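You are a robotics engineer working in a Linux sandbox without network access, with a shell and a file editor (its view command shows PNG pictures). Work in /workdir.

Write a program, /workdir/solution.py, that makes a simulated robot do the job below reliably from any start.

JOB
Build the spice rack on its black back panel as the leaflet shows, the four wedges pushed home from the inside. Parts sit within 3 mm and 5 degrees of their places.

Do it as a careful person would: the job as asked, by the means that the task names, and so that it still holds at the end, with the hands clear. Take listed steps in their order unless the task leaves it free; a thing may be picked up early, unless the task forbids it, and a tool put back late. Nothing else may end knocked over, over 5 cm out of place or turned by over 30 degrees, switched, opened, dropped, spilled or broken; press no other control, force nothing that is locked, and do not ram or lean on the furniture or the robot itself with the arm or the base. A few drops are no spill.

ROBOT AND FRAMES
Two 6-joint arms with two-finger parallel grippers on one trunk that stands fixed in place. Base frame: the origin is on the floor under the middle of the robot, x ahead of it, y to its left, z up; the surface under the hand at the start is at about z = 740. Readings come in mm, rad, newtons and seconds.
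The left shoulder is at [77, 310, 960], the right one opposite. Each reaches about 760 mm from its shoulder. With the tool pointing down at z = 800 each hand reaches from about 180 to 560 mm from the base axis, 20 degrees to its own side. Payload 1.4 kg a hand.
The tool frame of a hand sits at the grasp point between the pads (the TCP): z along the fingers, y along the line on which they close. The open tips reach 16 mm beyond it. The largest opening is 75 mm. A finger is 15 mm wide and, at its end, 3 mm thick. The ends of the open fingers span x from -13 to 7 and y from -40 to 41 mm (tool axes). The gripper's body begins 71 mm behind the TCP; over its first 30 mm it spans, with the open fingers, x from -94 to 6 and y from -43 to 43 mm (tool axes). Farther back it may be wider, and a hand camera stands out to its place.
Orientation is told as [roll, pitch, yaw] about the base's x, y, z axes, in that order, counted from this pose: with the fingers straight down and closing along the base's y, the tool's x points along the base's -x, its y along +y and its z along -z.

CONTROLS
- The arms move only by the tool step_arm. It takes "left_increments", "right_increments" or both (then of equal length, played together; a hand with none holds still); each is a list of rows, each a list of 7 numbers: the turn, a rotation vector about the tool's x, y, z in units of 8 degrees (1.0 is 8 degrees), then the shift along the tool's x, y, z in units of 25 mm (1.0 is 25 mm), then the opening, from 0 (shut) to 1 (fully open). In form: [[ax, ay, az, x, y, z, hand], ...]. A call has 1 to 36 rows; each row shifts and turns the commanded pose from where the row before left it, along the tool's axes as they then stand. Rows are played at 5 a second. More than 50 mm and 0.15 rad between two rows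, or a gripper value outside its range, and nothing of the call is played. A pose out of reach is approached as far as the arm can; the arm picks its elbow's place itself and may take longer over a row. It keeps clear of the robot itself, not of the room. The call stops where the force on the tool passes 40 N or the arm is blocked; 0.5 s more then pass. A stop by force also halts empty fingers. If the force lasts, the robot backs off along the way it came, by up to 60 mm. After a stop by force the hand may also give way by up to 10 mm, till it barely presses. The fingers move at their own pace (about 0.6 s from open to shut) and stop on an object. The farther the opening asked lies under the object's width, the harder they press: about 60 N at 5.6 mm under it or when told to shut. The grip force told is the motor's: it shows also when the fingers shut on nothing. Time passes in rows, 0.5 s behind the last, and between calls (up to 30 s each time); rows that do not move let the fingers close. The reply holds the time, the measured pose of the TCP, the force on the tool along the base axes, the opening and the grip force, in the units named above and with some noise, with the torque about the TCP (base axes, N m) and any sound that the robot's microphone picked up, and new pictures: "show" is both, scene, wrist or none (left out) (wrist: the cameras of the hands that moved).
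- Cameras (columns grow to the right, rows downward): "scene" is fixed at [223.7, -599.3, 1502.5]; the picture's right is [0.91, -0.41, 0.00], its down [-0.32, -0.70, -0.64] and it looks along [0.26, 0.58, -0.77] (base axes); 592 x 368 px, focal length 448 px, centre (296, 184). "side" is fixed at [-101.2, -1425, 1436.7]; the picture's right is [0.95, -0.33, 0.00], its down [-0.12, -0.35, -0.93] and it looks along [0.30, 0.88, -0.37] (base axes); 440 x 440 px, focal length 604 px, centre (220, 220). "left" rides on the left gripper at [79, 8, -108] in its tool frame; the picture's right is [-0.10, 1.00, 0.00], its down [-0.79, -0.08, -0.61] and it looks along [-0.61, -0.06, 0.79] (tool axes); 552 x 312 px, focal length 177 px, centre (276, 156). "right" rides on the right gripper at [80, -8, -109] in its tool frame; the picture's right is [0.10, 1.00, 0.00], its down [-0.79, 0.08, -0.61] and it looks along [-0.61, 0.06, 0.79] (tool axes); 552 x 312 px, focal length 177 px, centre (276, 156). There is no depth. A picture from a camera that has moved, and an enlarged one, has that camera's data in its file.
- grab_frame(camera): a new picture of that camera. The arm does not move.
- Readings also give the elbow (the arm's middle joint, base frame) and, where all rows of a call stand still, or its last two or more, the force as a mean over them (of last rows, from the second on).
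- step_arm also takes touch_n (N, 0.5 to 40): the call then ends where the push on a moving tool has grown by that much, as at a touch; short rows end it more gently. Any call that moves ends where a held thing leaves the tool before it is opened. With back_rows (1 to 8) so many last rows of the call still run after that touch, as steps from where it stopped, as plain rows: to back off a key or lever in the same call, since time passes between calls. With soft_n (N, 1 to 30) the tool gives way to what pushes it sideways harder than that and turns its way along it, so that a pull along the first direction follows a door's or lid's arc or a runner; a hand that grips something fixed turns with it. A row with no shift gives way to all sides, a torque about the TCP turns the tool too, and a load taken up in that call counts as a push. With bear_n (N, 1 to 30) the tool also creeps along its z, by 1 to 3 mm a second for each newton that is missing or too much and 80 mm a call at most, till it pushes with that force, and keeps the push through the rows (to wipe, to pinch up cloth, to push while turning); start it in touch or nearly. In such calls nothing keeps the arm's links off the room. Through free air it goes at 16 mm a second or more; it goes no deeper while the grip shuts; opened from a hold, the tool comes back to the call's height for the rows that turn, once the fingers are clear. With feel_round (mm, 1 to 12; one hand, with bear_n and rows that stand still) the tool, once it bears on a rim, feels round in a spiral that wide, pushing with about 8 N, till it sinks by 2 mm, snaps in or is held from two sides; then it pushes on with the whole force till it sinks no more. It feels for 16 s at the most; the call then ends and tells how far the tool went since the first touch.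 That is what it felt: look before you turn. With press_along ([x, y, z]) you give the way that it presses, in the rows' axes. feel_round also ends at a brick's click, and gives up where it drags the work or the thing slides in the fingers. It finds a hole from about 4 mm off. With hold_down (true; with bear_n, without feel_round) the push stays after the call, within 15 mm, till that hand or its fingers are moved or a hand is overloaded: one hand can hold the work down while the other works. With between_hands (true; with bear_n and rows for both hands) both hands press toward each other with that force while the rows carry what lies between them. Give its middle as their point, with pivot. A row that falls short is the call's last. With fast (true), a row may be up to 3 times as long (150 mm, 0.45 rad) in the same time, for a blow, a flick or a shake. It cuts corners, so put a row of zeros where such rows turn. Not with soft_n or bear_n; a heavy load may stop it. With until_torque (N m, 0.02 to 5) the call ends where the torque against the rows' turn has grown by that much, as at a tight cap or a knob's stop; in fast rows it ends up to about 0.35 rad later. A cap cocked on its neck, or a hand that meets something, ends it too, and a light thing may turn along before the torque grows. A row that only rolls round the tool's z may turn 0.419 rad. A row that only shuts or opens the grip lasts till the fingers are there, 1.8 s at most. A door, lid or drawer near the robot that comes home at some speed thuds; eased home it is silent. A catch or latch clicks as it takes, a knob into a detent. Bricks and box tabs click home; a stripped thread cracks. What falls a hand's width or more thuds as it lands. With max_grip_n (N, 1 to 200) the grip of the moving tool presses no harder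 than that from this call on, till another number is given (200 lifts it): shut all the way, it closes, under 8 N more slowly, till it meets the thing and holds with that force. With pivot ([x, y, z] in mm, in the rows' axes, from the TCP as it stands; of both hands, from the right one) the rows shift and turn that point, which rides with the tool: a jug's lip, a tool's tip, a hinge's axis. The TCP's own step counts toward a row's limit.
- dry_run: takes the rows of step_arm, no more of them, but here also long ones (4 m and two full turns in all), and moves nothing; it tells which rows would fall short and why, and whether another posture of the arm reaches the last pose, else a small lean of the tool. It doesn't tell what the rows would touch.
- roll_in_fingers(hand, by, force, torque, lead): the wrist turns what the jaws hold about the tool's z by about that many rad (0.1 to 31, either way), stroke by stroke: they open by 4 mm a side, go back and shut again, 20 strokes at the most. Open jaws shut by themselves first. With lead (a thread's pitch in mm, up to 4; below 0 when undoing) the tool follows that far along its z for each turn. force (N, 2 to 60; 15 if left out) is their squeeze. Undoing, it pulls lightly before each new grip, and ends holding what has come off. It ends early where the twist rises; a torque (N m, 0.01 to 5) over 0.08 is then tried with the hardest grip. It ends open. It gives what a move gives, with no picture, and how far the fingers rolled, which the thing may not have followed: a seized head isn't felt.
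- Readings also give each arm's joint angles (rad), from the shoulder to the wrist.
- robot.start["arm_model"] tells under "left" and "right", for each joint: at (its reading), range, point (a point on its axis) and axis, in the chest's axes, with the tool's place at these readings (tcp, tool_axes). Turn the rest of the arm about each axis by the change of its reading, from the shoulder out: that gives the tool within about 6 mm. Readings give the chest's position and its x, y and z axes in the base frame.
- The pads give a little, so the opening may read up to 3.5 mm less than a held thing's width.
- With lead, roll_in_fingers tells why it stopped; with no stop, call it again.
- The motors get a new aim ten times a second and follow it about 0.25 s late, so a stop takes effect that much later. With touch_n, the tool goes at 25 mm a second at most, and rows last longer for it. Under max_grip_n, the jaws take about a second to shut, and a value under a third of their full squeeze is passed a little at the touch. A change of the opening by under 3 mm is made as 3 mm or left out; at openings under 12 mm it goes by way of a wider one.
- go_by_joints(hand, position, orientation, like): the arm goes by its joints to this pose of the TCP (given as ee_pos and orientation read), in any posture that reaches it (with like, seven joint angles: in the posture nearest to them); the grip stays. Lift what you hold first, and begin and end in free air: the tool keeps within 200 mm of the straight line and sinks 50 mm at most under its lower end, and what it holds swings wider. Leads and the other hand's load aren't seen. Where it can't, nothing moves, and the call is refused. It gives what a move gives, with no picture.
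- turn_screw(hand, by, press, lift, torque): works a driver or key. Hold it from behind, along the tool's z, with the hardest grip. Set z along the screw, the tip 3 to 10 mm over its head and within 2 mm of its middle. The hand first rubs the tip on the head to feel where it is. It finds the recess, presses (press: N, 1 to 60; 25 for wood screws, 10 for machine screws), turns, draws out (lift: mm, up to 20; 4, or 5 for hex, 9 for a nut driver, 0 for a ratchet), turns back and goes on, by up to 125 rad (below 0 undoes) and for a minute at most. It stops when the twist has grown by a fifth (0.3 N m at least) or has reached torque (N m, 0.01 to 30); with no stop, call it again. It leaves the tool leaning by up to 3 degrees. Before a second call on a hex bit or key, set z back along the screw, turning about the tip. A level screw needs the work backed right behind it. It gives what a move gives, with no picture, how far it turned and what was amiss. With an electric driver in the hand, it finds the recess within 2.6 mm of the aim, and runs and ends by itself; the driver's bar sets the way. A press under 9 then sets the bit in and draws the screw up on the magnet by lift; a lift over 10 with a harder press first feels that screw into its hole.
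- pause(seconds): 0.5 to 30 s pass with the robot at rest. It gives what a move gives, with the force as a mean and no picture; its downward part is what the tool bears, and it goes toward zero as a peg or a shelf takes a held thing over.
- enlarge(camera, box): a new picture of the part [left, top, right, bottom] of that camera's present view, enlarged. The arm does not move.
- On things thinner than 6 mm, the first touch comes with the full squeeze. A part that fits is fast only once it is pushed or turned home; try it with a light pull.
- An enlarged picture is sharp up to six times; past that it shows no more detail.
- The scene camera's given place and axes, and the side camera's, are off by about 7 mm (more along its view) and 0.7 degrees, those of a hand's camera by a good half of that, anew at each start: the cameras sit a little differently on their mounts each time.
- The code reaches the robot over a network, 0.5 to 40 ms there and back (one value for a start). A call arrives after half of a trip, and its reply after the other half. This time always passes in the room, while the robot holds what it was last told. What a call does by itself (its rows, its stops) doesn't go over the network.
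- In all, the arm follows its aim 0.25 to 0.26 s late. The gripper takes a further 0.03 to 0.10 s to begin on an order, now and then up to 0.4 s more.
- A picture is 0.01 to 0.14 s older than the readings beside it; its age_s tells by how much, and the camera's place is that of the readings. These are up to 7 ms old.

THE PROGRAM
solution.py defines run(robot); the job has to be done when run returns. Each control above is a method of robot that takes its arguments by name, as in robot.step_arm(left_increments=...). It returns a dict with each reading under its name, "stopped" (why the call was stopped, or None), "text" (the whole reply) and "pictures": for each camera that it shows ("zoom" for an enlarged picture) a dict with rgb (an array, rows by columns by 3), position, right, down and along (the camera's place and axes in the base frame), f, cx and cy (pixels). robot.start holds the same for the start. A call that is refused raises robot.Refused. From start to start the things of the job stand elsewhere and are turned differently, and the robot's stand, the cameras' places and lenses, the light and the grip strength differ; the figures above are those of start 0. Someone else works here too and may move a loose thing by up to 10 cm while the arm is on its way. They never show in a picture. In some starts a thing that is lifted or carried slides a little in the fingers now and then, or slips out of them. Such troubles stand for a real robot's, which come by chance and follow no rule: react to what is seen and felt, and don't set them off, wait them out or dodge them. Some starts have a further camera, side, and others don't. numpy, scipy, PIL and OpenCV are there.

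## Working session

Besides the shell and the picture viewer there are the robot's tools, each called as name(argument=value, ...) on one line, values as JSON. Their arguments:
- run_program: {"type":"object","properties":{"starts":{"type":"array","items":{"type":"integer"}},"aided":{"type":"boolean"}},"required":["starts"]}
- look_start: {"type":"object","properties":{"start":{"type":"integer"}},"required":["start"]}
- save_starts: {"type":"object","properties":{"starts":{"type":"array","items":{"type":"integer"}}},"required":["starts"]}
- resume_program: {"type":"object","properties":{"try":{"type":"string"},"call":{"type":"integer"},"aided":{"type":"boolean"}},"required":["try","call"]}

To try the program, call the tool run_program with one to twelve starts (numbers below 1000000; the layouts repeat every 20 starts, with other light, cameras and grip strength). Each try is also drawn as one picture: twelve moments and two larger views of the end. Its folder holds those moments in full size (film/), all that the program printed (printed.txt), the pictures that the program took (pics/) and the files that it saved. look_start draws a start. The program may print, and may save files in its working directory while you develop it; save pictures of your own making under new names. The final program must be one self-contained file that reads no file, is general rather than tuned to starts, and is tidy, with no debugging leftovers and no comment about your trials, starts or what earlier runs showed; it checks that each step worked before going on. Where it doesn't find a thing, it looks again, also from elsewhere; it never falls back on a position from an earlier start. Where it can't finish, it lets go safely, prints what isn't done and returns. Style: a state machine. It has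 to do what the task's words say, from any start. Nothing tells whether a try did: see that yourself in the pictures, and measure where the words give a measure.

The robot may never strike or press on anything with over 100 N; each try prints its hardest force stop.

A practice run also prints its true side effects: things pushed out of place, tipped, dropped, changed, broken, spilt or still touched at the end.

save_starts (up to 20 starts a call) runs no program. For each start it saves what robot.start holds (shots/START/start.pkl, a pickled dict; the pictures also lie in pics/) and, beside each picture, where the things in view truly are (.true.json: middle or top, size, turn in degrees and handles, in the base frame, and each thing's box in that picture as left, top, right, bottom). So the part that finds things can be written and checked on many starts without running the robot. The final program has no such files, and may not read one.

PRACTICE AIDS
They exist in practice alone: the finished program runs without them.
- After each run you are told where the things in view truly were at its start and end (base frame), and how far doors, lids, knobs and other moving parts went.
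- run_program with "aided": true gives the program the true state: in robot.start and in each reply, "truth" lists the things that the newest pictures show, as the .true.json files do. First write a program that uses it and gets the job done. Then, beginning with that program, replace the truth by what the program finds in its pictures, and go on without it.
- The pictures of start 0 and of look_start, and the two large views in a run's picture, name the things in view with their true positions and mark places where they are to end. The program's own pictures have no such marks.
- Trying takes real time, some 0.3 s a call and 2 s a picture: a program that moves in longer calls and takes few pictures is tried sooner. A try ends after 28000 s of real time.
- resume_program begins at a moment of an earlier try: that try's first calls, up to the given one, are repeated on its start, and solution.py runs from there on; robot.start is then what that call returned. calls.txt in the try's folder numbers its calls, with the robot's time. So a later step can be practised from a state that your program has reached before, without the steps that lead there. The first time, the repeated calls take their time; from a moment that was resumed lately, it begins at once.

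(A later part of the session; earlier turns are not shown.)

```bash
cd /workdir; sed -n 1,330p src/g_job.py
```

```text
# ---------------------------------------------------------------- the joints of the rack

# The leading edge's offset from its place, the part's tilt, and the force to push with.
Stroke = collections.namedtuple("Stroke", "offset tilt force", defaults=[(0, 0, 0), (0, 0, 0)])

# A run-up to a pose just short of a touch, which is aimed by eye to within the slack; the pushes that follow;
# and for each end of the leading edge how near its place these have to bring it.
Stage = collections.namedtuple("Stage", "run_up aim slack pushes depths")


def straight_in(aim, way, slack, pushes, depths):
    return Stage(aim._replace(offset=np.subtract(aim.offset, 12 * np.array(way))), aim, slack, pushes, depths)


def home(force, ends):
    return Stage(None, None, None, [Stroke((0, 0, 0), force=force)], [1.5] * ends)


def swaying(stroke, force):
    return [stroke._replace(force=np.add(stroke.force, way * np.array(force))) for way in (1, -1, 0)]


class Fitting:
    """How a part is worked into its place, in the axes of that place. A leading edge of the part goes in first,
    with the part tilted; a push to the side then finds the wall of the hole, and the part is straightened.
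    The whole can be mirrored. A part that slides in over a bed first feels the bed's height."""

    def __init__(self, entry, way, sway, ends, mirrors, stages, bed=None):
        self.entry, self.way, self.sway, self.ends = shift(*entry), np.array(way), sway, np.array(ends, float)
        self.mirrors, self.stages, self.bed = [np.array(m) for m in mirrors], stages, bed

    def pose(self, mirror, stroke):
        """The part's pose relative to its place."""
        R = (rot("x", stroke.tilt[0]) @ rot("y", stroke.tilt[1]) @ rot("z", stroke.tilt[2]))[:3, :3] * np.outer(mirror, mirror)
        lead = self.ends[0] * mirror
        return pose(lead + stroke.offset * mirror, R) @ shift(*-lead)

    def misses(self, mirror, wanted, actual):
        """For each end of the leading edge, the way from where it is to where it should be."""
        return apply(wanted, self.ends * mirror) - apply(actual, self.ends * mirror)

    def stage_at(self, mirror, actual):
        """The number of the first stage that a part at this pose has not passed."""
        misses = self.misses(mirror, np.eye(4), actual)
        astray = np.abs(misses[:, self.way == 0]).max(1) > 4
        passed = [(np.isinf(s.depths) | (misses @ self.way < s.depths) & ~astray).all() for s in self.stages]
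        return (passed + [False]).index(False)

    def play(self, scale=1.0):
        """Covariance of a part that is in its place, but perhaps not quite home."""
        return spread(0.2 + 2 * np.abs(self.way), [0.3, 0.8, 0.2]) * scale ** 2


DOWNWARD, OUTWARD = (0, 0, -1), (1, 0, 0)


def halving_joint(half_span, entry):
    return Fitting((0, 0, entry), DOWNWARD, (2, 0, 0), [(half_span, 0, -30), (-half_span, 0, -30)], [(1, 1, 1)], [
        straight_in(Stroke((0, 0, 63)), DOWNWARD, (0.6, 0.6, 1.3), [Stroke((0, 0, 53))], (56.5, 56.5)),
        straight_in(Stroke((0, 0, 33)), DOWNWARD, (0.6, 1.0, 1.3), [Stroke((0, 0, 24))], (27.5, 27.5)),
        home((0, 0, -4), 2)])


FITTINGS = {
    SIDE: Fitting((0, 0, 38), DOWNWARD, (0, 1.5, 0), [(-60, 6, -49), (69, 6, -49)], [(1, 1, 1), (1, -1, 1)], [
        straight_in(Stroke((0, -1.6, 14), (-11, 0, 0)), DOWNWARD, (0.5, 0.6, 1.2), [
            Stroke((0, -1.6, 9.6), (-11, 0, 0)),
            Stroke((0, 0, 9), (-11, 0, 0), (0, 1.8, 0)),
            Stroke((0, 0, 5.5), (-5, 0, 0), (0, 1.2, 0))], (8.3, 8.3)),
        home((0, 0, -4), 2)]),
    SHELF: halving_joint(SIDE_X, 104),
    DIVIDER: halving_joint(45, 84),
    RAIL: Fitting((0, 0, 50), DOWNWARD, (2.2, 0, 0), [(106, 0, -4.5), (-106, 0, -4.5)], [(1, 1, 1), (-1, 1, 1)], [
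        straight_in(Stroke((1.8, 0, 29), (0, 9, 0)), DOWNWARD, [(0.7, 1.0, 1.2), (2, 2, 4)], [
            Stroke((1.8, 0, 23.7), (0, 9, 0)),
            Stroke((0, 0, 23), (0, 9, 0), (-1.8, 0, 0)),
            Stroke((0, 0, 21.5), (0, 4.5, 0), (-0.8, 0, 0))], (24.5, np.inf)),
        Stage(Stroke((0, 0, 21.5), (0, 4.5, 0)), Stroke((0, 0, 21.5), (0, 2.3, 0)), [(2, 2, 2), (0.6, 1.3, 1.5)],
              swaying(Stroke((0, 0, 22.5), (0, 0.2, 0)), (2.2, 0, 0)) + [Stroke((0, 0, 22.5), (0, -0.9, 0))], (25.5, 24.3)),
        home((0, 0, -4), 2)]),
    WEDGE: Fitting((-42, 0, 26), OUTWARD, (0, 1.5, 0), [(23, 4.5, -11)], [(1, 1, 1), (1, -1, 1)], [
        straight_in(Stroke((-34, -2, 1.4), (0, 3, -12)), OUTWARD, (2, 0.8, 0.55), [
            Stroke((-28, -2, 1.4), (0, 3, -12)),
            Stroke((-27.5, 0, 1.4), (0, 3, -12), (0.4, 1.3, 0)),
            Stroke((-24, 0, 1), (0, 2, -4), (0.8, 0.8, 0)),
            Stroke((-17, 0, 0.6), (0, 1, 0), (1, 0, 0))], [24.5]),
        home((2.5, 0, 0), 1)], bed=Stroke((-40, -2, 0), (0, 5, -12))),
}


class Slot:
    """A place on the back panel, the ways round that a part may sit in it, and the part that sits there."""

    def __init__(self, board, place, turns=(0,)):
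        self.board, self.places = board, [place @ rot("z", turn) for turn in turns]
        self.part, self.place, self.pressings = None, None, 0

    def is_home(self):
        if self.part is None:
            return False
        misses = FITTINGS[self.board].misses(1, self.place, self.part.local)
        return np.linalg.norm(misses, axis=1).max() < 1.8


def leaflet_order():
    return ([Slot(SIDE, shift(x, 0, 43.5) @ rot("z", 90)) for x in (-SIDE_X, SIDE_X)]
            + [Slot(SHELF, shift(0, y, 36), (0, 180)) for y in SHELF_Y]
            + [Slot(DIVIDER, shift(0, np.mean(SHELF_Y), 36), (90, -90))]
            + [Slot(RAIL, shift(0, y, 70.5), (0, 180)) for y in RAIL_Y]
            + [Slot(WEDGE, rot("z", turn) @ shift(SIDE_X + 1, way * y, 86)) for turn, way in ((0, 1), (180, -1)) for y in RAIL_Y])


class Errand:
    """One move of one part with one grasp: into a slot, given the place in it, or else to a pose on the bench."""

    def __init__(self, cost, hands, costs, part, target, slot=None):
        self.choice = np.unravel_index(costs.argmin(), costs.shape)
        self.cost, self.hand, self.grasp = cost, hands[self.choice[0]], GRASPS[part.board][self.choice[1]]
        self.part, self.target, self.slot = part, target, slot
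        self.fitting, self.mirror, self.trim = FITTINGS.get(part.board), None, np.eye(4)
        self.stage, self.jams = None, 0


# ---------------------------------------------------------------- choosing what to do

class Planner:
    """Knows which part sits where, and chooses the next errand."""

    def __init__(self, work):
        self.work, self.hands, self.slots = work, work.hands, leaflet_order()
        self.stopovers, self.bad_spots = collections.Counter(), []
        self.distrust = {board: np.zeros((2, len(choices))) for board, choices in GRASPS.items()}

    @property
    def back(self):
        return self.work.back

    def mounted(self):
        return [slot.part for slot in self.slots if slot.part]

    def loose(self, *boards):
        return [t for t in self.work.standing(*self.mounted()) if t.board in boards]

    def open_slots(self):
        """The slots that the leaflet's present step has still to fill."""
        empty = [slot for slot in self.slots if not slot.part]
        return [slot for slot in empty if slot.board is empty[0].board]

    def forget(self, part):
        self.work.remove(part)
        for slot in self.slots:
            slot.part = None if slot.part is part else slot.part

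    def building_site(self):
        """Where the back panel should lie so that both hands reach every joint: the farther aside, the nearer."""
        def best_x(y):
            return 428 - abs(y) / 2

        T = self.back.world
        square = 90 * np.sign(yaw_of(T))
        fixed = self.work.obstacles(self.back, *self.loose(RAIL, WEDGE))
        if -45 < T[0, 3] - best_x(T[1, 3]) < 15 and abs(yaw_of(T) - square) < 10 and fixed.room_for(BACK, T) > 6:
            return T
        sites = [shift(best_x(y), y, T[2, 3]) @ rot("z", square) for y in range(-120, 121, 4)]
        return max(sites, key=lambda S: min(fixed.room_for(BACK, S), 40) - 0.05 * abs(S[1, 3]))

    def way_to(self, site):
        """Poses for the back panel on its way to the site, turning early or late as the holders allow."""
        T, fixed = self.back.world, self.work.obstacles(self.back, *self.loose(RAIL, WEDGE))
        steps, turn = np.linspace(0, 1, 13), wrap(yaw_of(site) - yaw_of(T))
        ways = [[shift(*(T[:3, 3] + s * (site - T)[:3, 3])) @ rot("z", yaw_of(T) + turn * s ** power) for s in steps]
                for power in (1, 0.5, 2)]
        return max(ways, key=lambda way: sum(min(fixed.room_for(BACK, S), 10) for S in way))

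    def rack_before(self, board, site):
        """The rack as it will stand at the site when the turn of this kind of part has come."""
        earlier = itertools.takewhile(lambda slot: slot.board is not board, self.slots)
        return [Node(site, None, BACK)] + [Node(site @ s.places[0], None, s.board) for s in earlier]

    def placing_costs(self, slots, site, obstacles):
        """For each way of filling one of the slots: the slot, the place, and the costs for each hand and grasp.
        A wedge can be steered into its hole only while the hand's camera is on the side of its tip."""
        board = slots[0].board
        fine_work = np.array([np.inf if board is WEDGE and g.tool[0, 0] < 0.5 else g.cost for g in GRASPS[board]])
        return [(slot, place, access(self.hands, board, site @ place, obstacles, fine_work, site @ place @ FITTINGS[board].entry))
                for slot in slots for place in slot.places]

    def taking_costs(self, part, obstacles):
        return access(self.hands, part.board, part.world, obstacles, self.distrust[part.board])

    def spots_for(self, part, keep_free=()):
        """Where a part can be put down: on the bench, or on the back panel while no shelf is on it."""
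        spots = self.work.bench.spots(part.board, self.work.standing(part) + list(keep_free))
        if part.board is SIDE:
            obstacles = self.work.obstacles(part)
            poses = [self.back.world @ shift(x, 0, 55) @ rot("z", yaw) for x in (-20, 0, 20) for yaw in range(0, 360, 15)]
            spots += [(T, 0.5) for T in poses if obstacles.room_for(SIDE, T) > 25]
        return [(T, drawback + 6 * sum(np.all(np.array(gap(T, bad)) < (70, 50)) for bad in self.bad_spots)) for T, drawback in spots]

    def stopover_errand(self, part, taking, site, later, keep_free=(), last=True):
        """The move of a part to a spot from which it can be mounted among the later obstacles, or None.
        If this need not be its last stopover, any spot will do where a hand that can mount it reaches it well."""
        slots = [slot for slot in self.slots if slot.board is part.board and not slot.part]
        rack = Obstacles(self.rack_before(part.board, site) + self.mounted())
        placing = np.min([costs for _, _, costs in self.placing_costs(slots, site, rack)], axis=0)
        if not last:
            placing = placing.min(1, keepdims=True) + [grasp.cost for grasp in GRASPS[part.board]]
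        cost, costs, T = stopover(self.hands, part.board, self.spots_for(part, keep_free), taking, placing,
                                  self.work.obstacles(part), later)
        return None if T is None else Errand(cost + 2 + 4 * self.stopovers[part], self.hands, costs, part, T)

    def clearing_errand(self, site):
        """The move of a rail or wedge that is in the back panel's way, or that the rack would put out of reach."""
        way = self.way_to(site)
        for part in self.loose(RAIL, WEDGE):
            neighbours = [t for t in self.work.standing(part, self.back) if t.board in FIXTURES + (part.board,)]
            later = Obstacles(neighbours + self.rack_before(part.board, site), self.work.clutter)
            in_the_way = min(Obstacles([part]).room_for(BACK, T) for T in way) < 10 and site is not self.back.world
            if self.stopovers[part] < 2 and (in_the_way or self.taking_costs(part, later).min() > 7):
                errand = self.stopover_errand(part, self.taking_costs(part, self.work.obstacles(part)), site, later,
                                              [Node(T, None, BACK) for T in way])
                if errand:
                    return errand
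        return None

    def drawing_errand(self, site):
        obstacles, costs = self.work.obstacles(self.back), self.distrust[BACK]
        for T in self.way_to(site)[::6]:
            costs = access(self.hands, BACK, T, obstacles, costs, T)
        return Errand(costs.min(), self.hands, costs, self.back, site) if np.isfinite(costs.min()) else None

    def building_errand(self):
        """The easiest move that brings the leaflet's present step forward."""
        slots, site = self.open_slots(), self.back.world
        ways = self.placing_costs(slots, site, self.work.obstacles())
        taking = {part: self.taking_costs(part, self.work.obstacles(part)) for part in self.loose(slots[0].board)}
        errands = [Errand((taking[part] + placing).min(), self.hands, taking[part] + placing, part, place, slot)
                   for part in taking for slot, place, placing in ways]
        for last, part in itertools.product((True, False), sorted(taking, key=lambda p: taking[p].min())):
            least = taking[part].min() + min(costs.min() for _, _, costs in ways) + (4 if last else 20)
            if least < min(e.cost for e in errands):
                errands += filter(None, [self.stopover_errand(part, taking[part], site, self.work.obstacles(part), last=last)])
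        best = min(errands, key=lambda e: e.cost, default=None)
        if best is None or not np.isfinite(best.cost):
            raise Setback(f"no {NAMES[slots[0].board]} is in sight and in reach")
        return best

    def pressing_errand(self):
        """The grasp on a mounted part that is not quite home, or None."""
        for slot in self.slots:
            if slot.part and not slot.is_home() and slot.pressings < 2:
                slot.pressings += 1
                costs = self.placing_costs([slot], self.back.world, self.work.obstacles(slot.part))
                costs = next(c for _, place, c in costs if place is slot.place)
                if np.isfinite(costs.min()):
                    return Errand(costs.min(), self.hands, costs, slot.part, slot.place, slot)
        return None

    def riddance_errand(self, errand):
        """The move that gets the part of a failed errand out of the hand, or None."""
        taking = np.full_like(self.distrust[errand.part.board], np.inf)
        taking[errand.choice] = 0
        return self.stopover_errand(errand.part, taking, self.back.world, self.work.obstacles(), last=False)


# ---------------------------------------------------------------- the job

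class Job:
    """The state machine. Each state does one step and returns the next state."""

    MOST_STEPS, MOST_SETBACKS, MOST_JAMS, MOST_DRAWINGS, MOST_RIDDANCES = 320, 14, 6, 3, 2

    def __init__(self, robot):
        self.work = Workplace(robot)
        self.plan, self.hands, self.belief = Planner(self.work), self.work.hands, self.work.belief
        self.troubles = (Setback, robot.Refused, np.linalg.LinAlgError)
        self.errand, self.surveys, self.drawings, self.riddances, self.inspections = None, 0, 0, 0, 0

    def run(self):
        state, setbacks = self.prepare, 0
        for _ in range(self.MOST_STEPS):
            try:
                state = state()
            except self.troubles as trouble:
                print("Setback:", trouble)
                self.note(trouble)
                setbacks += 1
                state = self.recover if setbacks <= self.MOST_SETBACKS else None
            if state is None:
                break
        self.finish()

    @property
    def back(self):
        return self.work.back

    def note(self, trouble):
        """Makes the plan shun the grasp and the spot that were in use, and forget a part that has gone."""
        errand = self.errand
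        if errand:
            self.plan.distrust[errand.part.board][errand.choice] += 2
            self.plan.bad_spots += [errand.target] if errand.hand.held and not errand.slot else []
        if isinstance(trouble, Lost) and trouble.part is not self.back:
            self.plan.forget(trouble.part)

    # -- finding things and choosing

    def prepare(self):
        """Finds how each camera sits on its hand, against another background if the fingers do not stand out."""
        for hand in self.hands:
            for heading in (-30, 30, 0):
                if self.work.find_mount(hand):
                    break
                self.work.travel(hand, shift(330, hand.side * 250, 960) @ rot("z", heading) @ DOWN)
        return self.survey

    def survey(self):
        self.surveys, self.errand = self.surveys + 1, None
        missing = Survey.go_round(self.work, self.surveys - 1).run()
        if BACK in missing or missing and self.surveys == 1:
            raise Setback(f"a {NAMES[missing[0]]} cannot be found")
        return self.choose

    def choose(self):
        plan = self.plan
        self.errand = plan.pressing_errand()
        if self.errand:
            return self.take_hold_again
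```

```bash
cd /workdir; sed -n 331,600p src/g_job.py
```

```text
        if not plan.open_slots():
            return self.inspect
        if self.drawings < self.MOST_DRAWINGS:
            site = plan.building_site()
            self.errand = plan.clearing_errand(site)
            if self.errand:
                return self.pick_up
            self.errand = None if site is self.back.world else plan.drawing_errand(site)
            if self.errand:
                return self.draw_back_near
            self.drawings = self.MOST_DRAWINGS
        self.errand = plan.building_errand()
        return self.pick_up

    # -- moving parts about

    def draw_back_near(self):
        """Pinches the back panel between a slot and its edge and slides it to the building site."""
        back, site, hand, grasp = self.back, self.errand.target, self.errand.hand, self.errand.grasp
        self.drawings += 1
        self.work.close_on(hand, back, grasp)
        asked = back.world
        for _ in range(7):
            distance, angle = gap(back.world, site)
            if distance < 8 and angle < 3:
                break
            T = self.plan.way_to(site)[int(np.ceil(12 * min(1, 45 / distance, 9 / (angle + 0.01))))]
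            lead = to_vector(inv(back.world) @ asked)
            asked = T @ from_vector(np.r_[lead[:3].clip(-20, 20), lead[3:].clip(-0.1, 0.1)])
            hand.glide(asked @ grasp.tool, speed=50)
            back.local = levelled(hand.pose @ inv(grasp.tool), site[2, 3])
            self.belief.put(back, on_bench(5, 3))
            if self.work.look([hand], [back])[back] != SEEN:
                break
        hand.glide(hand.pose)
        self.work.open_and_leave(hand)
        self.belief.widen(back, on_bench(2, 1.5))
        if self.work.look([hand], [back], slips={back: on_bench(10, 6)})[back] != SEEN:
            raise Lost(back)
        return self.choose

    def pick_up(self):
        errand = self.errand
        self.work.take(errand.hand, errand.part, errand.grasp)
        self.work.carry(errand.hand, LIFT @ errand.part.world, speed=50)
        return self.line_up if errand.slot else self.put_down

    def put_down(self):
        self.plan.stopovers[self.errand.part] += 1
        self.work.put_down(self.errand.hand, self.errand.target)
        return self.choose

    # -- working a part into its place

    def place(self):
        return self.back.world @ self.errand.target @ self.errand.trim

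    def rack(self):
        return [self.back] + self.plan.mounted()

    def pose_for(self, stroke):
        return self.place() @ self.errand.fitting.pose(self.errand.mirror, stroke)

    def misses(self, stroke):
        errand = self.errand
        return errand.fitting.misses(errand.mirror, errand.fitting.pose(errand.mirror, stroke), inv(self.place()) @ errand.part.world)

    def look_at_joint(self, play):
        """Looks at the held part and the rack, and returns the stage that the part has got to."""
        errand = self.errand
        self.belief.widen(self.back, on_bench(1.5 * play, 0.6 * play))
        verdicts = self.work.look_at_held(errand.hand, self.rack(), errand.fitting.ends, play)
        if verdicts.pop(errand.part) != SEEN:
            raise Setback(f"a {NAMES[errand.part.board]} cannot be made out in the fingers")
        if SEEN not in verdicts.values():
            raise Lost(self.back)
        return errand.fitting.stage_at(errand.mirror, inv(self.place()) @ errand.part.world)

    def easiest_mirror(self):
        """The way of tilting the part that leaves the arm most room; after a jam, the other way if there is room."""
        errand, obstacles = self.errand, self.work.obstacles()
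        hand, fitting = errand.hand, errand.fitting

        def ease(mirror):
            tool = self.place() @ fitting.pose(mirror, fitting.stages[0].pushes[0]) @ inv(errand.part.local)
            room = min(hand.postures([tool])[1][0], 0.3) + min(obstacles.clearance(tool, hand.width), 3) / 10
            return room - 0.2 * (mirror is errand.mirror and errand.jams % 2 == 0)
        return max(fitting.mirrors, key=ease)

    def line_up(self):
        """Brings the part before its place, and the other hand to where it can watch."""
        errand = self.errand
        hand, fitting, entry = errand.hand, errand.fitting, self.place() @ errand.fitting.entry
        errand.mirror, errand.stage = self.easiest_mirror(), None
        self.work.bring(hand, entry)
        if not fitting.bed:
            poses = [self.pose_for(fitting.stages[0].aim), entry, self.place()]
            tools = np.array(poses) @ inv(errand.part.local)
            self.work.eyes = self.work.watch(hand, [*tools, tools[-1] @ HOVER], apply(poses[0], fitting.ends), entry[:3, 1])
        self.look_at_joint(1.5)
        errand.stage = 0
        return self.feel_bed if fitting.bed else self.insert

    def feel_bed(self):
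        """Sets the part's leading edge on the bed that it is to slide over, and notes the height that it shows there."""
        errand = self.errand
        self.work.touch_down(errand.hand, self.pose_for(errand.fitting.bed))
        self.look_at_joint(0.5)
        errand.trim = errand.trim @ shift(z=-self.misses(errand.fitting.bed)[0, 2])
        return self.insert

    def home_in(self, stage):
        """Runs the held part up to a pose, again and again, until it is felt and seen to end in line.
        The joints stick in small moves, but a run from the same way ends in the same place."""
        hand = self.errand.hand
        for attempt in range(10):
            self.work.carry(hand, *[self.pose_for(stage.run_up)] * 2, self.pose_for(stage.aim), speed=30)
            slack = np.array(stage.slack) * (1 + attempt / 8)
            if (np.abs(self.misses(stage.aim)) < slack).all():
                self.look_at_joint(0.2)
                if (np.abs(self.misses(stage.aim)) < 1.2 * slack).all():
                    break
            if hand.is_bearing():
                break
            hand.allow_for_lag(0.7 if attempt < 3 else 0.4)

    def push(self, strokes):
        """Plays the strokes, and returns the stage that the part has got to."""
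        errand, axes = self.errand, self.place()[:3, :3]
        for stroke in strokes:
            T = self.pose_for(stroke)
            push = (axes @ (stroke.force * errand.mirror), apply(T, errand.fitting.ends.mean(0) * errand.mirror))
            self.work.carry(errand.hand, T, T, speed=35, pushes=[push] * 2)
        return self.look_at_joint(0.7)

    def insert(self):
        """Takes the part through one stage of its way in."""
        errand, fitting = self.errand, self.errand.fitting
        stage = fitting.stages[errand.stage]
        if stage.aim:
            self.home_in(stage)
        reached = self.push(stage.pushes)
        if reached <= errand.stage:
            last = stage.pushes[-1]
            reached = self.push(swaying(last._replace(force=np.multiply(last.force, 1.5)), fitting.sway))
        jammed, errand.stage = reached <= errand.stage, reached
        if reached == len(fitting.stages):
            return self.release
        return self.back_off if jammed else self.insert

    def draw_back_to(self, distance):
        """Draws the part straight back until it is felt and seen to be that far from home."""
        errand, way = self.errand, self.errand.fitting.way
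        for _ in range(6):
            left = distance - (self.misses(Stroke((0, 0, 0))) @ way).min()
            if left < 3:
                return
            now = inv(self.place()) @ errand.part.world
            self.work.carry(errand.hand, *[self.place() @ shift(*-min(left, 25) * way) @ now] * 2, speed=40)
            self.look_at_joint(0.7)
            errand.hand.allow_for_lag(0.5)
        raise Setback(f"a {NAMES[errand.part.board]} does not come back out")

    def back_off(self):
        """After a jam: tries the stage again, the first one from afar. A part that is nearly home is let go."""
        errand, fitting = self.errand, self.errand.fitting
        errand.jams += 1
        if not fitting.stages[errand.stage].aim:
            return self.release if errand.jams >= 3 else self.insert
        if errand.jams >= self.MOST_JAMS:
            raise Setback(f"a {NAMES[errand.part.board]} does not go in")
        if errand.stage > 0:
            return self.insert
        self.draw_back_to(-fitting.entry[:3, 3] @ fitting.way)
        return self.line_up

    def check_seats(self, slots, points):
        """Looks how the slots' parts sit. Those that are home count as exactly there."""
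        for slot in slots:
            self.belief.put(slot.part, FITTINGS[slot.board].play())
        slips = {slot.part: FITTINGS[slot.board].play(3) for slot in slots}
        verdicts = self.work.look(self.work.eyes, self.rack(), self.work.close_ups(self.back, points), slips)
        for slot in slots:
            if slot.is_home():
                slot.part.local = slot.place
                self.belief.put(slot.part, SEATED)
        return verdicts

    def release(self):
        """Lets the part go and looks whether it sits in its place."""
        errand = self.errand
        hand, part, slot, way = errand.hand, errand.part, errand.slot, errand.fitting.way
        short = shift(*-way * max(0, (self.misses(Stroke((0, 0, 0))) @ way).mean()))
        self.work.carry(hand, self.place() @ short)
        slot.part, slot.place = part, errand.target
        self.work.let_go(hand, slot.place @ short, self.back, SEATED)
        self.belief.widen(self.back, on_bench(3, 1.5))
        if self.check_seats([slot], apply(slot.place, errand.fitting.ends))[part] == MISSING:
            raise Lost(part)
        return self.choose

    def take_hold_again(self):
        """Grips a mounted part that is not quite home."""
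        errand = self.errand
        self.work.take(errand.hand, errand.part, errand.grasp)
        errand.slot.part, errand.mirror = None, errand.fitting.mirrors[0]
        errand.stage = min(self.look_at_joint(1.0), len(errand.fitting.stages) - 1)
        return self.insert if errand.stage else self.back_off

    # -- checking, recovering and ending

    def inspect(self):
        """Looks at the whole rack, with each hand from its own end."""
        work, slots = self.work, self.plan.slots
        self.inspections += 1
        for hand in self.hands:
            work.make_way_for(hand)
            end = SIDE_X * np.sign(hand.side * self.back.world[1, 0])
            points = np.array([(end, y, 80) for y in RAIL_Y])
            work.eyes = work.watch(work.other(hand), [work.other(hand).pose], apply(self.back.world, points), self.back.world[:3, 1])
            self.belief.widen(self.back, on_bench(2, 1))
            self.check_seats(slots, points)
        return None if all(slot.is_home() for slot in slots) or self.inspections >= 3 else self.choose

    def recover(self):
        """Frees the hands, and then has the bench looked over."""
        for hand in self.hands:
            if hand.held and hand.is_holding():
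                self.riddances += 1
                if self.riddances <= self.MOST_RIDDANCES:
                    return self.set_aside
                hand.lower_until_touch()
            if hand.held:
                part, hand.held = hand.held, None
                self.plan.forget(part)
            if hand.grasp:
                self.work.open_and_leave(hand)
        self.riddances = 0
        return self.survey

    def set_aside(self):
        """Takes the held part out of the rack and puts it down where it can be taken afresh."""
        errand, fitting = self.errand, self.errand.fitting
        if errand.stage is not None:
            errand.stage = None
            self.draw_back_to(-fitting.entry[:3, 3] @ fitting.way)
        self.work.make_way_for(errand.hand)
        self.errand = self.plan.riddance_errand(errand)
        if self.errand is None:
            self.errand, errand.jams = errand, 0
            return self.line_up if errand.slot else self.put_down
        self.put_down()
        return self.recover

    def finish(self):
        """Lets go of what is still held, on whatever is below it, clears the hands away and tells what is not done."""
        for hand in self.hands:
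            with contextlib.suppress(*self.troubles):
                if hand.held:
                    hand.lower_until_touch()
            with contextlib.suppress(*self.troubles):
                hand.held = None
                if hand.grasp:
                    self.work.open_and_leave(hand)
        for hand in self.hands * 2:
            with contextlib.suppress(*self.troubles):
                self.work.park(hand)
        undone = collections.Counter(NAMES[slot.board] for slot in self.plan.slots if not slot.is_home())
        print("Not done: " + ", ".join(f"{n} x {name}" for name, n in undone.items()) if undone else "The spice rack is built.")
```

```bash
cd /workdir; cat fd.py t24.py fallen.py exp4.py build.py whole.py ed.py
```

```text
"""fallen-part data of run 035"""
from devrun import *
STARTS=[100,102,103,104,106,107,109,111,113,114,117,118]
def fdata(s):
    W,plan,S1,S2,zooms,truth=restore(open(f'/workdir/runs/035_start{s}/D.pkl','rb'))
    out=[]
    for t in truth:
        c=np.array(t['centre'],float);b=WEDGE if 'wedge' in t['name'] else RAIL
        if not any(b is o[0] and np.linalg.norm(c-o[1])<5 for o in out): out.append((b,c,t))
    return W,plan,S1,S2,zooms,out
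from fd import *
for s in map(int,sys.argv[1:]):
    W,plan,S1,S2,zooms,truth=fdata(s);S=Survey(W,S1);t=time.time();W.things=[x for x in W.things if x.board not in(RAIL,WEDGE)];miss=S.run();line=[]
    for b,c,tt in truth:
        x=min(W.all(b),key=lambda x:np.linalg.norm(x.world[:3,3]-c),default=None);d=np.linalg.norm(x.world[:3,3]-c) if x else 999
        tag='%s(z%d,t%d)'%('r' if b is RAIL else 'w',c[2],tt['tilt'])
        if d>b.size[0]/2: line.append(tag+' NONE');continue
        T=x.world;tilt=np.degrees(np.arccos(min(1,T[2,2])));yaw=wrap(yaw_of(T)-tt['yaw']);t0=tt['tilt']
        if b is RAIL: t0=min(t0,180-t0);yaw=wrap(2*yaw)/2
        line.append(tag+' d%.0f y%.0f t%.0f'%(d,yaw,tilt-t0))
    false=[name(x)+fmt(x.world) for x in W.all(RAIL,WEDGE) if min(np.linalg.norm(x.world[:3,3]-c) for b,c,_ in truth if b is x.board)>x.board.size[0]/2]
    print(s,'%.0fs'%(time.time()-t),' | '.join(line),'FALSE' if false else '',*false,flush=True)
    with open(f'v/found{s}.pkl','wb') as f: pickler(f,None).dump((W,plan)) if 0 else pickle.dump([(name(x),x.world) for x in W.all(RAIL,WEDGE)],f)
from fd import *
from scipy.ndimage import gaussian_filter
def patches(board):
    """Evenly spread points on the faces and on the rim, their outward directions, and which are on the rim."""
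    pitch, w = max(board.size) / 45 + 2, board.half[2]
    grid = np.stack(np.meshgrid(*[np.linspace(-h, h, 2 * round(2 * h / pitch) + 1)[1::2] for h in board.half[:2]]), -1).reshape(-1, 2)
    rows = [[*uv, way * w, 0, 0, way] for uv in grid[board.contains(grid)] for way in (-1, 1)]
    for a, run in zip(board.start, board.run):
        length = np.hypot(*run)
        rows += [[*a + s * run, depth, run[1] / length, -run[0] / length, 0]
                 for s in np.arange(pitch / 2, length, pitch) / length for depth in np.linspace(-w, w, 2 * round(2 * w / pitch) + 1)[1::2]]
    rows = np.array(rows)
    return apply(board.plane, rows[:, :3]), apply(board.plane, rows[:, 3:]), (rows[:, 5] == 0).astype(int)

class Evidence:
    BINS, LOW, STEP = 48, np.array([-2.6, -0.8, -0.4]), np.array([0.08, 0.07, 0.02])
    FLOOR=2e-5
    def __init__(self, shots, things):
        self.views, self.depths, seen, bins = [s.fixed_view() for s in shots], [], [], []
        for view, relative in zip(self.views, relative_tones(shots, self.views)):
            pixels = np.indices(view.hidden.shape)[::-1, ::2, ::2]
            hit, material = cast(things, view.camera.world[:3, 3], view.rays(pixels.reshape(2, -1).T + 0.5))
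            grow = lambda a: a.reshape(pixels.shape[1:]).repeat(2, 0).repeat(2, 1)
            self.depths.append(np.pad(np.where(view.hidden, 0, grow(hit))[1:-1, 1:-1], 1))
            seen.append(grow(material))
            bins.append(((relative - self.LOW) / self.STEP).clip(0, self.BINS - 1).astype(int) @ self.BINS ** np.arange(2, -1, -1))
        self.seen, self.bins, near = np.array(seen), np.array(bins), (np.array(self.depths) > 0) & (np.array(self.depths) < 350)
        self.density = np.zeros((8, self.BINS ** 3))
        for material in range(8):
            counts = np.bincount(self.bins[near & (self.seen == material)], minlength=self.BINS ** 3).reshape((self.BINS,) * 3)
            self.density[material] = gaussian_filter(counts / max(counts.sum(), 1), 1).ravel()
        away = (np.indices((self.BINS,) * 3).reshape(3, -1).T + 0.5) * self.STEP + self.LOW - WM
        walnut = np.exp(-0.5 * (away @ np.linalg.inv(WC) * away).sum(1))
        self.density[WALNUT] = walnut / walnut.sum()
    def of(self, board):
        self.maps = []
        for seen, bins in zip(self.seen, self.bins):
            usual = np.max([cv2.dilate((seen == m).astype(np.uint8), np.ones((3, 3), np.uint8)) * self.density[m, bins] for m in range(8)], axis=0)
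            self.maps.append(np.log((self.density[[board.face, board.rim]][:, bins] + self.FLOOR) / (usual + self.FLOOR)).clip(-2, 3).astype(np.float32))
        return self
    def lookup(self, k, points):
        view = self.views[k]
        p = apply(inv(view.camera.world), points)
        pixels = (view.centre + 0.5 + view.f * p[..., :2] / np.maximum(p[..., 2:], 1)).clip(0, view.size - 1).astype(int)
        at = pixels[..., 1] * view.size[0] + pixels[..., 0]
        return at, (p[..., 2] < self.depths[k].ravel()[at] + 3) & (p[..., 2] > 30)
    def seeds(self, cells):
        grid = np.array([np.c_[cells, np.full(len(cells), BENCH_Z + height)] for height in range(3, 105, 5)]).reshape(-1, 3)
        total, weights = 0, 0.5
        for k, view in enumerate(self.views):
            at, free = self.lookup(k, grid)
            weight = free / (1 + (np.linalg.norm(grid - view.camera.world[:3, 3], axis=1) / 400) ** 6)
            total, weights = total + weight * self.maps[k].max(0).ravel()[at], weights + weight
        return grid, total / weights
    def score(self, board, R, p, every=1, which=None):
        points, normals, rim = (a[::every] for a in PATCHES[board])
        placed, total = points @ R.swapaxes(1, 2) + p[:, None], 0
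        for k in which:
            view = self.views[k]
            sight = view.camera.world[:3, 3] - p
            distance = np.linalg.norm(sight, axis=1)
            facing = ((sight[:, None] @ R)[:, 0] @ normals.T / distance[:, None]).clip(0)
            at, free = self.lookup(k, placed)
            total = total + (self.maps[k].reshape(2, -1)[rim, at] * free * facing).mean(1) * (250 / distance)
        return total
    def climb(self, board, seeds, rng, count=1500):
        which = [k for k in range(len(self.views)) if self.lookup(k, seeds)[1].any()]
        which = sorted(which, key=lambda k: np.linalg.norm(self.views[k].camera.world[:3, 3] - seeds[0]))[:8]
        if board is RAIL: R = Rotation.from_euler("xyz", rng.normal(0, [0.4, 0.25, 9], (count, 3))).as_matrix()
        else: R = Rotation.random(count, random_state=rng).as_matrix()
        p = rng.choice(seeds, count) - (R @ rng.choice(PATCHES[board][0], count)[..., None] * 0.7)[..., 0]
        score = self.score(board, R, p, 5, which)
        lever = 2 / np.maximum(np.roll(board.size, 1), np.roll(board.size, 2))
        for step, kept, every in zip(np.geomspace(7, 0.7, 12), np.geomspace(120, 8, 12).astype(int), [5] * 4 + [3] * 4 + [1] * 4):
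            best = np.argsort(-score)[:kept]
            moves = rng.standard_normal((kept, 400 // kept + 4, 6)) * step * np.r_[np.sqrt(board.size / 40), lever] * (rng.random((kept, 400 // kept + 4, 6)) < .6)
            moves[:, 0] = 0
            p = p[best, None] + moves[..., :3] @ R[best].swapaxes(1, 2)
            R = R[best, None] @ Rotation.from_rotvec(moves[..., 3:].reshape(-1, 3)).as_matrix().reshape(kept, -1, 3, 3)
            score = self.score(board, R.reshape(-1, 3, 3), p.reshape(-1, 3), every, which).reshape(kept, -1)
            pick = (np.arange(kept), score.argmax(1))
            R, p, score = R[pick], p[pick], score[pick]
        return [(score[k], pose(p[k], R[k])) for k in np.argsort(-score)]
def relative_tones(shots, views):
    middle = np.mgrid[240:640:8, -400:400:8, BENCH_Z:BENCH_Z + 1].reshape(3, -1).T
    for shot, view in zip(shots, views):
        rgb = np.vstack([v.colours_at(middle) for s, v in zip(shots, views) if s.hand is shot.hand])
        blue = rgb[:, 2] - rgb[:, 0]
        yield tones(view.smooth) - np.median(tones(rgb[blue > np.median(blue)]), axis=0)
PATCHES={b:patches(b) for b in (WEDGE,RAIL)}
WM=np.array([-.8,1.35,.1]);WS=np.array([.4,.35,.1]);WC=np.array([[1,.2,.3],[.2,1,.88],[.3,.88,1]])*np.outer(WS,WS)

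def hunt(S,W,board,most=5):
    E=Evidence(S.shots,W.things).of(board);g,e=E.seeds(W.bench.cells[W.bench.bare]);keep=e>.3;g,e=g[keep],e[keep];rng=np.random.default_rng(0);out=[]
    from scipy.spatial import cKDTree
    for _ in range(most):
        if len(g)<3: break
        good=np.argsort(-e)[:1500];tree=cKDTree(g);mass=np.array([(e[n]**2).sum() for n in tree.query_ball_point(g[good],board.size[0]/12+6)])
        c=g[good[mass.argmax()]];d=np.linalg.norm(g-c,axis=1);near=np.flatnonzero(d<board.size[0]/3);near=near[np.argsort(-e[near])[:max(10,len(near)//2)]]
        R=E.climb(board,g[near],rng);out.append(R)
        T=R[0][1];gone=(np.abs(apply(inv(T),g))<board.size/2+8).all(1)|(d<20);g,e=g[~gone],e[~gone]
    return out
if __name__=='__main__':
  ims=[]
  for s in map(int,sys.argv[1:]):
    W,plan,S1,S2,zooms,truth=fdata(s);S=Survey(W,S1);S.calibrate(3,1.5)
    for b in (RAIL,WEDGE):
        t=time.time();out=hunt(S,W,b,4 if b is RAIL else 7);line=[]
        for R in sorted(out,key=lambda R:-R[0][0]):
            sc,T=R[0];a,T2=S.confirm(b,[T],spread(2,4 if b is WEDGE else [3,1,1]))
            d,tt=min(((np.linalg.norm(c-T2[:3,3]),tt) for bb,c,tt in truth if bb is b),key=lambda x:x[0]);tilt=np.degrees(np.arccos(T2[2,2]));yaw=wrap(yaw_of(T2)-tt['yaw'])
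            if b is RAIL: tilt=min(tilt,180-tilt);yaw=wrap(2*yaw)/2
            line.append('%.2f/%.2f'%(sc,a)+(' d%.0f y%.0f t%.0f(z%d,t%d)'%(d,yaw,tilt-tt['tilt'],tt['centre'][2],tt['tilt']) if d<b.size[0]/2 else ' x'))
            if b is RAIL and d<30 and len(W.all(RAIL))<2 and not any(gap(r.world,T2)[0]<40 for r in W.all(RAIL)): W.add(b,T2)
        print(s,name(Node(0,None,b)),'%.0fs'%(time.time()-t),' | '.join(line),flush=True)
import sys;sys.path.insert(0,'/workdir')
from devrun import *
def drop_all(J,robot):
    W=J.work;rng=np.random.default_rng(start_no());QUIET[0]=2
    for part in W.all(WEDGE)+W.all(RAIL):
        try:
            costs=J.plan.taking_costs(part,W.obstacles(part))
            if not np.isfinite(costs.min()): continue
            e=Errand(0,J.hands,costs,part,None);h=e.hand
            W.take(h,part,e.grasp);W.carry(h,LIFT@part.world,speed=50)
            c=J.back.world[:3,3];load=Solid(apply(part.local,part.board.corners()),2)
            for k in range(40):
                T=shift(c[0]+rng.uniform(-40,40),c[1]+h.side*rng.uniform(20,70),740+125)@rot('z',yaw_of(part.world)+rng.uniform(-1,1)*(40+3*k))
                goal,margin=(r[0] for r in h.postures([T@inv(part.local)]))
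                if margin>.15: break
            route=find_route(h,goal,W.obstacles(),load,0);k=min(len(route)-1,rng.integers(2,7) if rng.random()<.6 else rng.integers(1,len(route)))
            rows=[];h.aim=h.read
            for i,reading in enumerate(h.linkage.forward(route)[:36]):
                step=to_vector(inv(h.aim)@reading);h.aim=reading
                rows.append([*np.degrees(step[3:])/8,*step[:3]/25,0 if i<k else (e.grasp.width+8)/75])
            h._read(robot.step_arm(**{h.name+'_increments':np.round(rows,5).tolist()},show='none'));h.aim=h.read;h.opening=e.grasp.width+8
            print('\nDROP',name(part),'row',k,'of',len(route),'at',(h.pose_at(route[k])@part.local)[:3,3].round())
            h.held=h.grasp=None;W.remove(part);h.glide(shift(z=30)@h.pose)
        except (Setback,robot.Refused) as x:
            print('\nSKIP',x)
            for h in W.hands:
                if h.grasp: h.held=None;W.open_and_leave(h)
            if part in W.things: W.remove(part)
    QUIET[0]=True;truth={};shoot=M.Hand.shoot;zooms=[];ZOOM=[False]
    def shoot_(h,*o):
        s=shoot(h,*o)
        for t in robot.last.get('truth',[]):
            if t['name'] in('walnut wedge','oak guard rail'): truth[(t['name'],tuple(np.round(np.array(t['centre'])/6)))]=t
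        if ZOOM[0]:
            v=s.fixed_view();z=[]
            for t in list(truth.values()):
                c=np.array(t['centre'],float)
                if t['name']=='walnut wedge' and v.shows(v.project(c[None]),12)[0] and np.linalg.norm(c-v.camera.world[:3,3])<420: z.append((c,h.enlarged(v.box_round(c+np.array(block(*[(-35,35)]*3))))))
            zooms.append(z)
        return s
    M.Hand.shoot=shoot_
    S1=Survey.go_round(W,1);ZOOM[0]=True;S2=Survey.go_round(W,2);M.Hand.shoot=shoot
    with open('D.pkl','wb') as f: pickler(f,robot).dump((W,J.plan,S1.shots,S2.shots,zooms,list(truth.values())))
    print('\nTRUTH',*truth.values(),sep='\n')
def run(robot):
    def tweak(J):
        ch=J.choose
        def choose():
            o=J.plan.open_slots()
            if o and o[0].board is RAIL: drop_all(J,J.work.robot);return None
            return ch()
        J.choose=choose
    whole(robot,tweak)
import glob
text=''.join(open(f).read() for f in sorted(glob.glob('/workdir/src/*_*.py')))
head='''"""Builds the spice rack: sides, shelves, divider, rails and wedges go onto the back panel in the leaflet's order."""
'''
open('/workdir/final.py','w').write(head+text+'''

def run(robot):
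    Job(robot).run()
''')
import sys;sys.path.insert(0,'/workdir')
from devrun import *
def run(robot): whole(robot)
def sub(f,a,b,n=1):
    f='/workdir/src/'+[x for x in __import__('os').listdir('/workdir/src') if x.startswith(f+'_')][0] if len(f)==1 else f
    s=open(f).read();assert s.count(a)==n,(f,a,s.count(a));open(f,'w').write(s.replace(a,b))
def between(f,a,b,new):
    """replace from the start of a up to (not including) b"""
    f='/workdir/src/'+[x for x in __import__('os').listdir('/workdir/src') if x.startswith(f+'_')][0] if len(f)==1 else f
    s=open(f).read();assert s.count(a)==1,(f,a,s.count(a));i=s.index(a);j=s.index(b,i+1) if b else len(s);open(f,'w').write(s[:i]+new+s[j:])
```

```bash
cd /workdir; python3 - <<'E'
import glob
text=''.join(open(f).read() for f in sorted(glob.glob('/workdir/src_034/*_*.py')))
head='''"""Builds the spice rack: sides, shelves, divider, rails and wedges go onto the back panel in the leaflet's order."""
'''
open('/workdir/solution.py','w').write(head+text+'''

def run(robot):
    Job(robot).run()
''')
E
python3 -c "import solution; print('ok')"; wc solution.py; cp solution.py fallback_034.py; cat devrun.py
```

```text
ok
  2252  13436 112208 solution.py
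import sys,os,re,pickle,json,time
sys.path.insert(0,'/workdir')
from dev import *
import dev
M=load('abcdefg')
def start_no(): return int(re.search(r'start(\d+)',os.getcwd()).group(1))
LIMIT=[2200,55];T0=time.time()
class Budget(BaseException): pass
class Counted:
    def __init__(s,robot,n=0): s._r=robot;s.n=n;s.start=robot.start;s.Refused=robot.Refused;s.last=robot.start
    def __getattr__(s,k):
        if k.startswith('__'): raise AttributeError(k)
        f=getattr(s._r,k)
        def g(**a):
            if s.n>LIMIT[0] or time.time()-T0>LIMIT[1]*60: print('END BUDGET');raise Budget()
            r=f(**a);s.n+=1;s.last=r
            for line in r.get('text','').split('\n'):
                if re.search('reach|short|sound|thud|click|left the|slip|stopped',line): print(' TEXT c%d'%s.n,line[:200].replace('out of reach, approached as far as the arm can',''))
            return r
        return g
BOARDS={k:v for k,v in M.__dict__.items() if isinstance(v,M.Board)}
def pickler(f,robot):
    class P(pickle.Pickler):
        def persistent_id(s,o):
            if o is robot: return 'robot'
            if isinstance(o,M.Board): return next(k for k,v in BOARDS.items() if v is o)
    return P(f)
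def restore(f,robot=None):
    class U(pickle.Unpickler):
        def persistent_load(s,k): return robot if k=='robot' else BOARDS[k]
    return U(f).load()
def fmt(T):
    from scipy.spatial.transform import Rotation
    return '(%.1f %.1f %.1f | %.1f %.1f %.1f)'%(*T[:3,3],*Rotation.from_matrix(T[:3,:3]).as_euler('xyz',degrees=True))
def name(t): return next((k for k,v in BOARDS.items() if v is t.board),'?').lower()
LOOKS=[0];QUIET=[False];NOTE=['']
def hook(robot):
    ab=M.Belief.absorb;st=M.Fit.step;un=M.Fit.undo;stu=M.Workplace.study;enl=M.Hand.enlarged;PICS=[];FITS=[];LAST=[None]
    def step(s,views,*a,**k):
        s.views=views
        if s not in FITS: FITS.append(s)
        return st(s,views,*a,**k)
    def absorb(s,fit): LAST[0]=(fit,fit.drift().reshape(-1,6));ab(s,fit)
    def enlarged(h,box): p=enl(h,box);PICS.append(p);return p
    def study(W,shots,targets,close_ups=(),slips=None,turns=(0,)):
        if QUIET[0] is True: FITS.clear();return stu(W,shots,targets,close_ups,slips,turns)
        import io
        PICS.clear();FITS.clear();LAST[0]=None;buf=io.BytesIO();pickler(buf,robot).dump((W,shots,targets,slips,[c() for c in close_ups]))
        seen=stu(W,shots,targets,close_ups,slips,turns);LOOKS[0]+=1
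        fit,d=LAST[0] or (FITS[-1],np.zeros((len(FITS[-1].nodes),6)))
        main=[t for t in (slips or targets[:1]) if t.board is not BACK or len(targets)==1][:1] or targets[:1];f=fit.found.get(main[0],0) if seen[main[0]]==SEEN else -(seen[main[0]]==HIDDEN)
        big=' '.join('%s %.1f/%.1f'%(name(n) if n.board else 'f',np.linalg.norm(x[:3]),np.degrees(np.linalg.norm(x[3:]))) for n,x in zip(fit.nodes,d) if np.linalg.norm(x[:3])>2.5 or np.linalg.norm(x[3:])>.025)
        rival=' rival%+.0f'%(FITS[1].score-FITS[0].score) if len(FITS)>1 and len(FITS[1].targets)==len(FITS[0].targets) and FITS[1].score-FITS[0].score>8 else ''
        drop=' '.join('-'+name(t) for t in targets if t not in fit.targets or LAST[0] is None)
        NOTE[0]=' L%d(%.2f%s%s%s)'%(LOOKS[0],f,rival,' '+big if big else '',' '+drop if drop else '')
        if not QUIET[0]: print(NOTE[0],end='')
        os.makedirs('L',exist_ok=True)
        if 0<=f<.7 or rival or big: pickle.dump((buf.getvalue(),list(PICS)),open(f'L/{LOOKS[0]}.pkl','wb'))
        ims=[draw(M,v,fit.things,fit.targets) for v in fit.views];grid(ims,2 if len(ims)>1 else 1,f'L/{LOOKS[0]}.jpg')
        return seen
    M.Belief.absorb=absorb;M.Fit.step=step;M.Workplace.study=study;M.Hand.enlarged=enlarged
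def seed_truth(W,s,mm=3,deg=2):
    rng=np.random.default_rng(s)
    for n in truth_nodes(M,start_truth(s)):
        W.add(n.board,n.local@M.shift(*rng.normal(0,mm,2))@M.rot('z',rng.normal(0,deg)*(n.board in(M.WEDGE,M.RAIL,M.BACK))),M.on_bench(mm*1.5,deg*1.5))
globals().update({k:v for k,v in M.__dict__.items() if not k.startswith('__')})
def seed_fixtures(W,s):
    for t in list(W.things):
        if t.board in(SIDE,SHELF,DIVIDER): W.add_holder(t)
    xh=[t for t in W.things if t.board is SIDE][0].world[0,3]
    lf=[t for t in start_truth(s) if t['name']=='leaflet']
    c,yaw=(lf[0]['centre'],lf[0]['yaw']) if lf else ((xh+284,-20),-93)
    W.add(LEAFLET,shift(c[0],c[1],740)@rot('z',yaw)@shift(y=-97)@rot('x',-27)@shift(z=148.5))
    for h in W.hands: h.overhead=EXTRACTOR+np.mean([p.world[:3,3] for p in W.all(PLATE)],axis=0)
    b=W.bench;b.bare=(b.cells[...,0]>xh-265)&(b.cells[...,0]<xh+200)&(b.cells[...,1]>-440)&(b.cells[...,1]<390)
STATES=('survey','recover','choose','draw_back_near','pick_up','put_down','line_up','feel_bed','insert','back_off','release','take_hold_again','inspect','set_aside','finish')
def gname(e): 
    g=e.grasp;T=g.tool;return '%s %s u%.0f turn%.0f tilt%.0f'%(e.hand.name,name(e.part),(T@[1,0,16,1])[0],yaw_of(T@DOWN),-np.degrees(np.arcsin(T[2,0])))+(' slew%d'%g.slew if g.slew else '')
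def trace(robot):
    def wrap_(n):
        f=getattr(Job,n)
        def g(self):
            t=time.time();c=robot.n
            if n!='choose': print(('\n ' if n not in('line_up','put_down','feel_bed') else ' ')+n+('%d'%self.errand.stage if n=='insert' else '')+f' c{c}',end='')
            QUIET[0]=n=='survey'
            try: r=f(self)
            finally:
                QUIET[0]=False
                if n=='survey': print(' %.0fs'%(time.time()-t),compare(self.work,start_no()) if self.surveys==1 else ' '.join('%s(%.0f %.0f %.0f|%.0f)'%(name(p),*p.world[:3,3],yaw_of(p.world)) for p in self.work.all(*KIT) if p.parent is None),end='')
            e=self.errand
            if n=='choose': print(f'\nchoose {time.time()-t:.0f}s',*((gname(e),'cost %.1f'%e.cost,'from (%.0f %.0f|%.0f)'%(*e.part.world[:2,3],yaw_of(e.part.world)),'SLOT' if e.slot else 'to','(%.0f %.0f|%.0f)'%(*e.target[:2,3],yaw_of(e.target))) if e else ()),end='')
            if n=='line_up': print(' eyes',len(self.work.eyes),'mirror',e.mirror.min(),end='')
            if n=='feel_bed': print(' trim %.1f'%e.trim[2,3],end='')
            return r
        g.__name__=n;setattr(Job,n,g)
    for n in STATES: wrap_(n)
    pu=Job.push;ho=Job.home_in;car=Workplace.carry;la=Job.look_at_joint;td=Workplace.touch_down;ih=Slot.is_home;cs=Job.check_seats;CUR=[None];N=[0]
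    def where(J):
        e=J.errand;m=e.mirror;p=apply(inv(J.place())@e.part.world,e.fitting.ends*m)-e.fitting.ends*m
        return '['+'|'.join('%.1f %.1f %.1f'%tuple(x*m) for x in p)+']'
    def push(J,strokes):
        print(' push',end='');CUR[0]=J
        try: r=pu(J,strokes)
        finally: CUR[0]=None
        print(where(J)+' Fz%.0f ->%d'%(J.errand.hand.force[2],r),end='');return r
    def home_in(J,stage):
        N[0]=0;QUIET[0]=2
        try: ho(J,stage)
        finally: QUIET[0]=False
        print(' home*%d'%N[0]+NOTE[0]+where(J)+' Fz%.0f'%J.errand.hand.force[2],end='')
    def carry(W,h,*a,**k):
        car(W,h,*a,**k);N[0]+=1
        if CUR[0]=='td': print(' td(%.1f %.0fN)'%(h.pose[2,3]-(a[-1]@inv(h.held.local))[2,3],h.force[2]),end='')
        elif CUR[0]: print(where(CUR[0]),end='')
    def touch_down(W,*a):
        CUR[0]='td'
        try: td(W,*a)
        finally: CUR[0]=None
    def check_seats(J,slots,points):
        look=Workplace.look;offs=[]
        def lk(W,*a,**k):
            r=look(W,*a,**k);offs.extend('%.1f'%np.linalg.norm(FITTINGS[s.board].misses(1,s.place,s.part.local),axis=1).max()+{SEEN:'',HIDDEN:'?',MISSING:'!'}[r[s.part]] for s in slots);return r
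        Workplace.look=lk
        try: return cs(J,slots,points)
        finally: Workplace.look=look;print(' off',*offs,end='')
    Job.push=push;Job.home_in=home_in;Workplace.carry=carry;Workplace.touch_down=touch_down;Job.check_seats=check_seats
def compare(W,s):
    out=[]
    for t in truth_nodes(M,start_truth(s)):
        c=[x for x in W.things if x.board is t.board];x=min(c,key=lambda x:np.linalg.norm((x.world-t.world)[:3,3]),default=None)
        if x is None: out.append(name(t)+' NONE');continue
        a=wrap(yaw_of(x.world)-yaw_of(t.world));a=wrap(2*a)/2 if t.board in(RAIL,SHELF,DIVIDER) else a
        out.append('%s %.1f/%.1f'%(name(t)[:2],np.linalg.norm((x.world-t.world)[:3,3]),a))
    return ' '.join(out)
def whole(robot,tweak=None):
    out=sys.stdout;sys.stdout=log=open('log.txt','w',buffering=1);t=time.time()
    try:
        robot=Counted(robot);hook(robot);trace(robot);J=Job(robot)
        if tweak: tweak(J)
        J.run();print('END c%d'%robot.n,len(J.plan.mounted()),'mounted; real %.0f min cpu %.0f s'%((time.time()-t)/60,time.process_time()))
    except Budget: pass
    finally:
        sys.stdout=out;log.close()
        L=open('log.txt').read();print('back_offs',L.count('back_off'),'again',L.count('take_hold_again'),'|',' | '.join(x[:90] for x in re.findall('(?:Setback|END|Not done).*',L))[-700:])
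```

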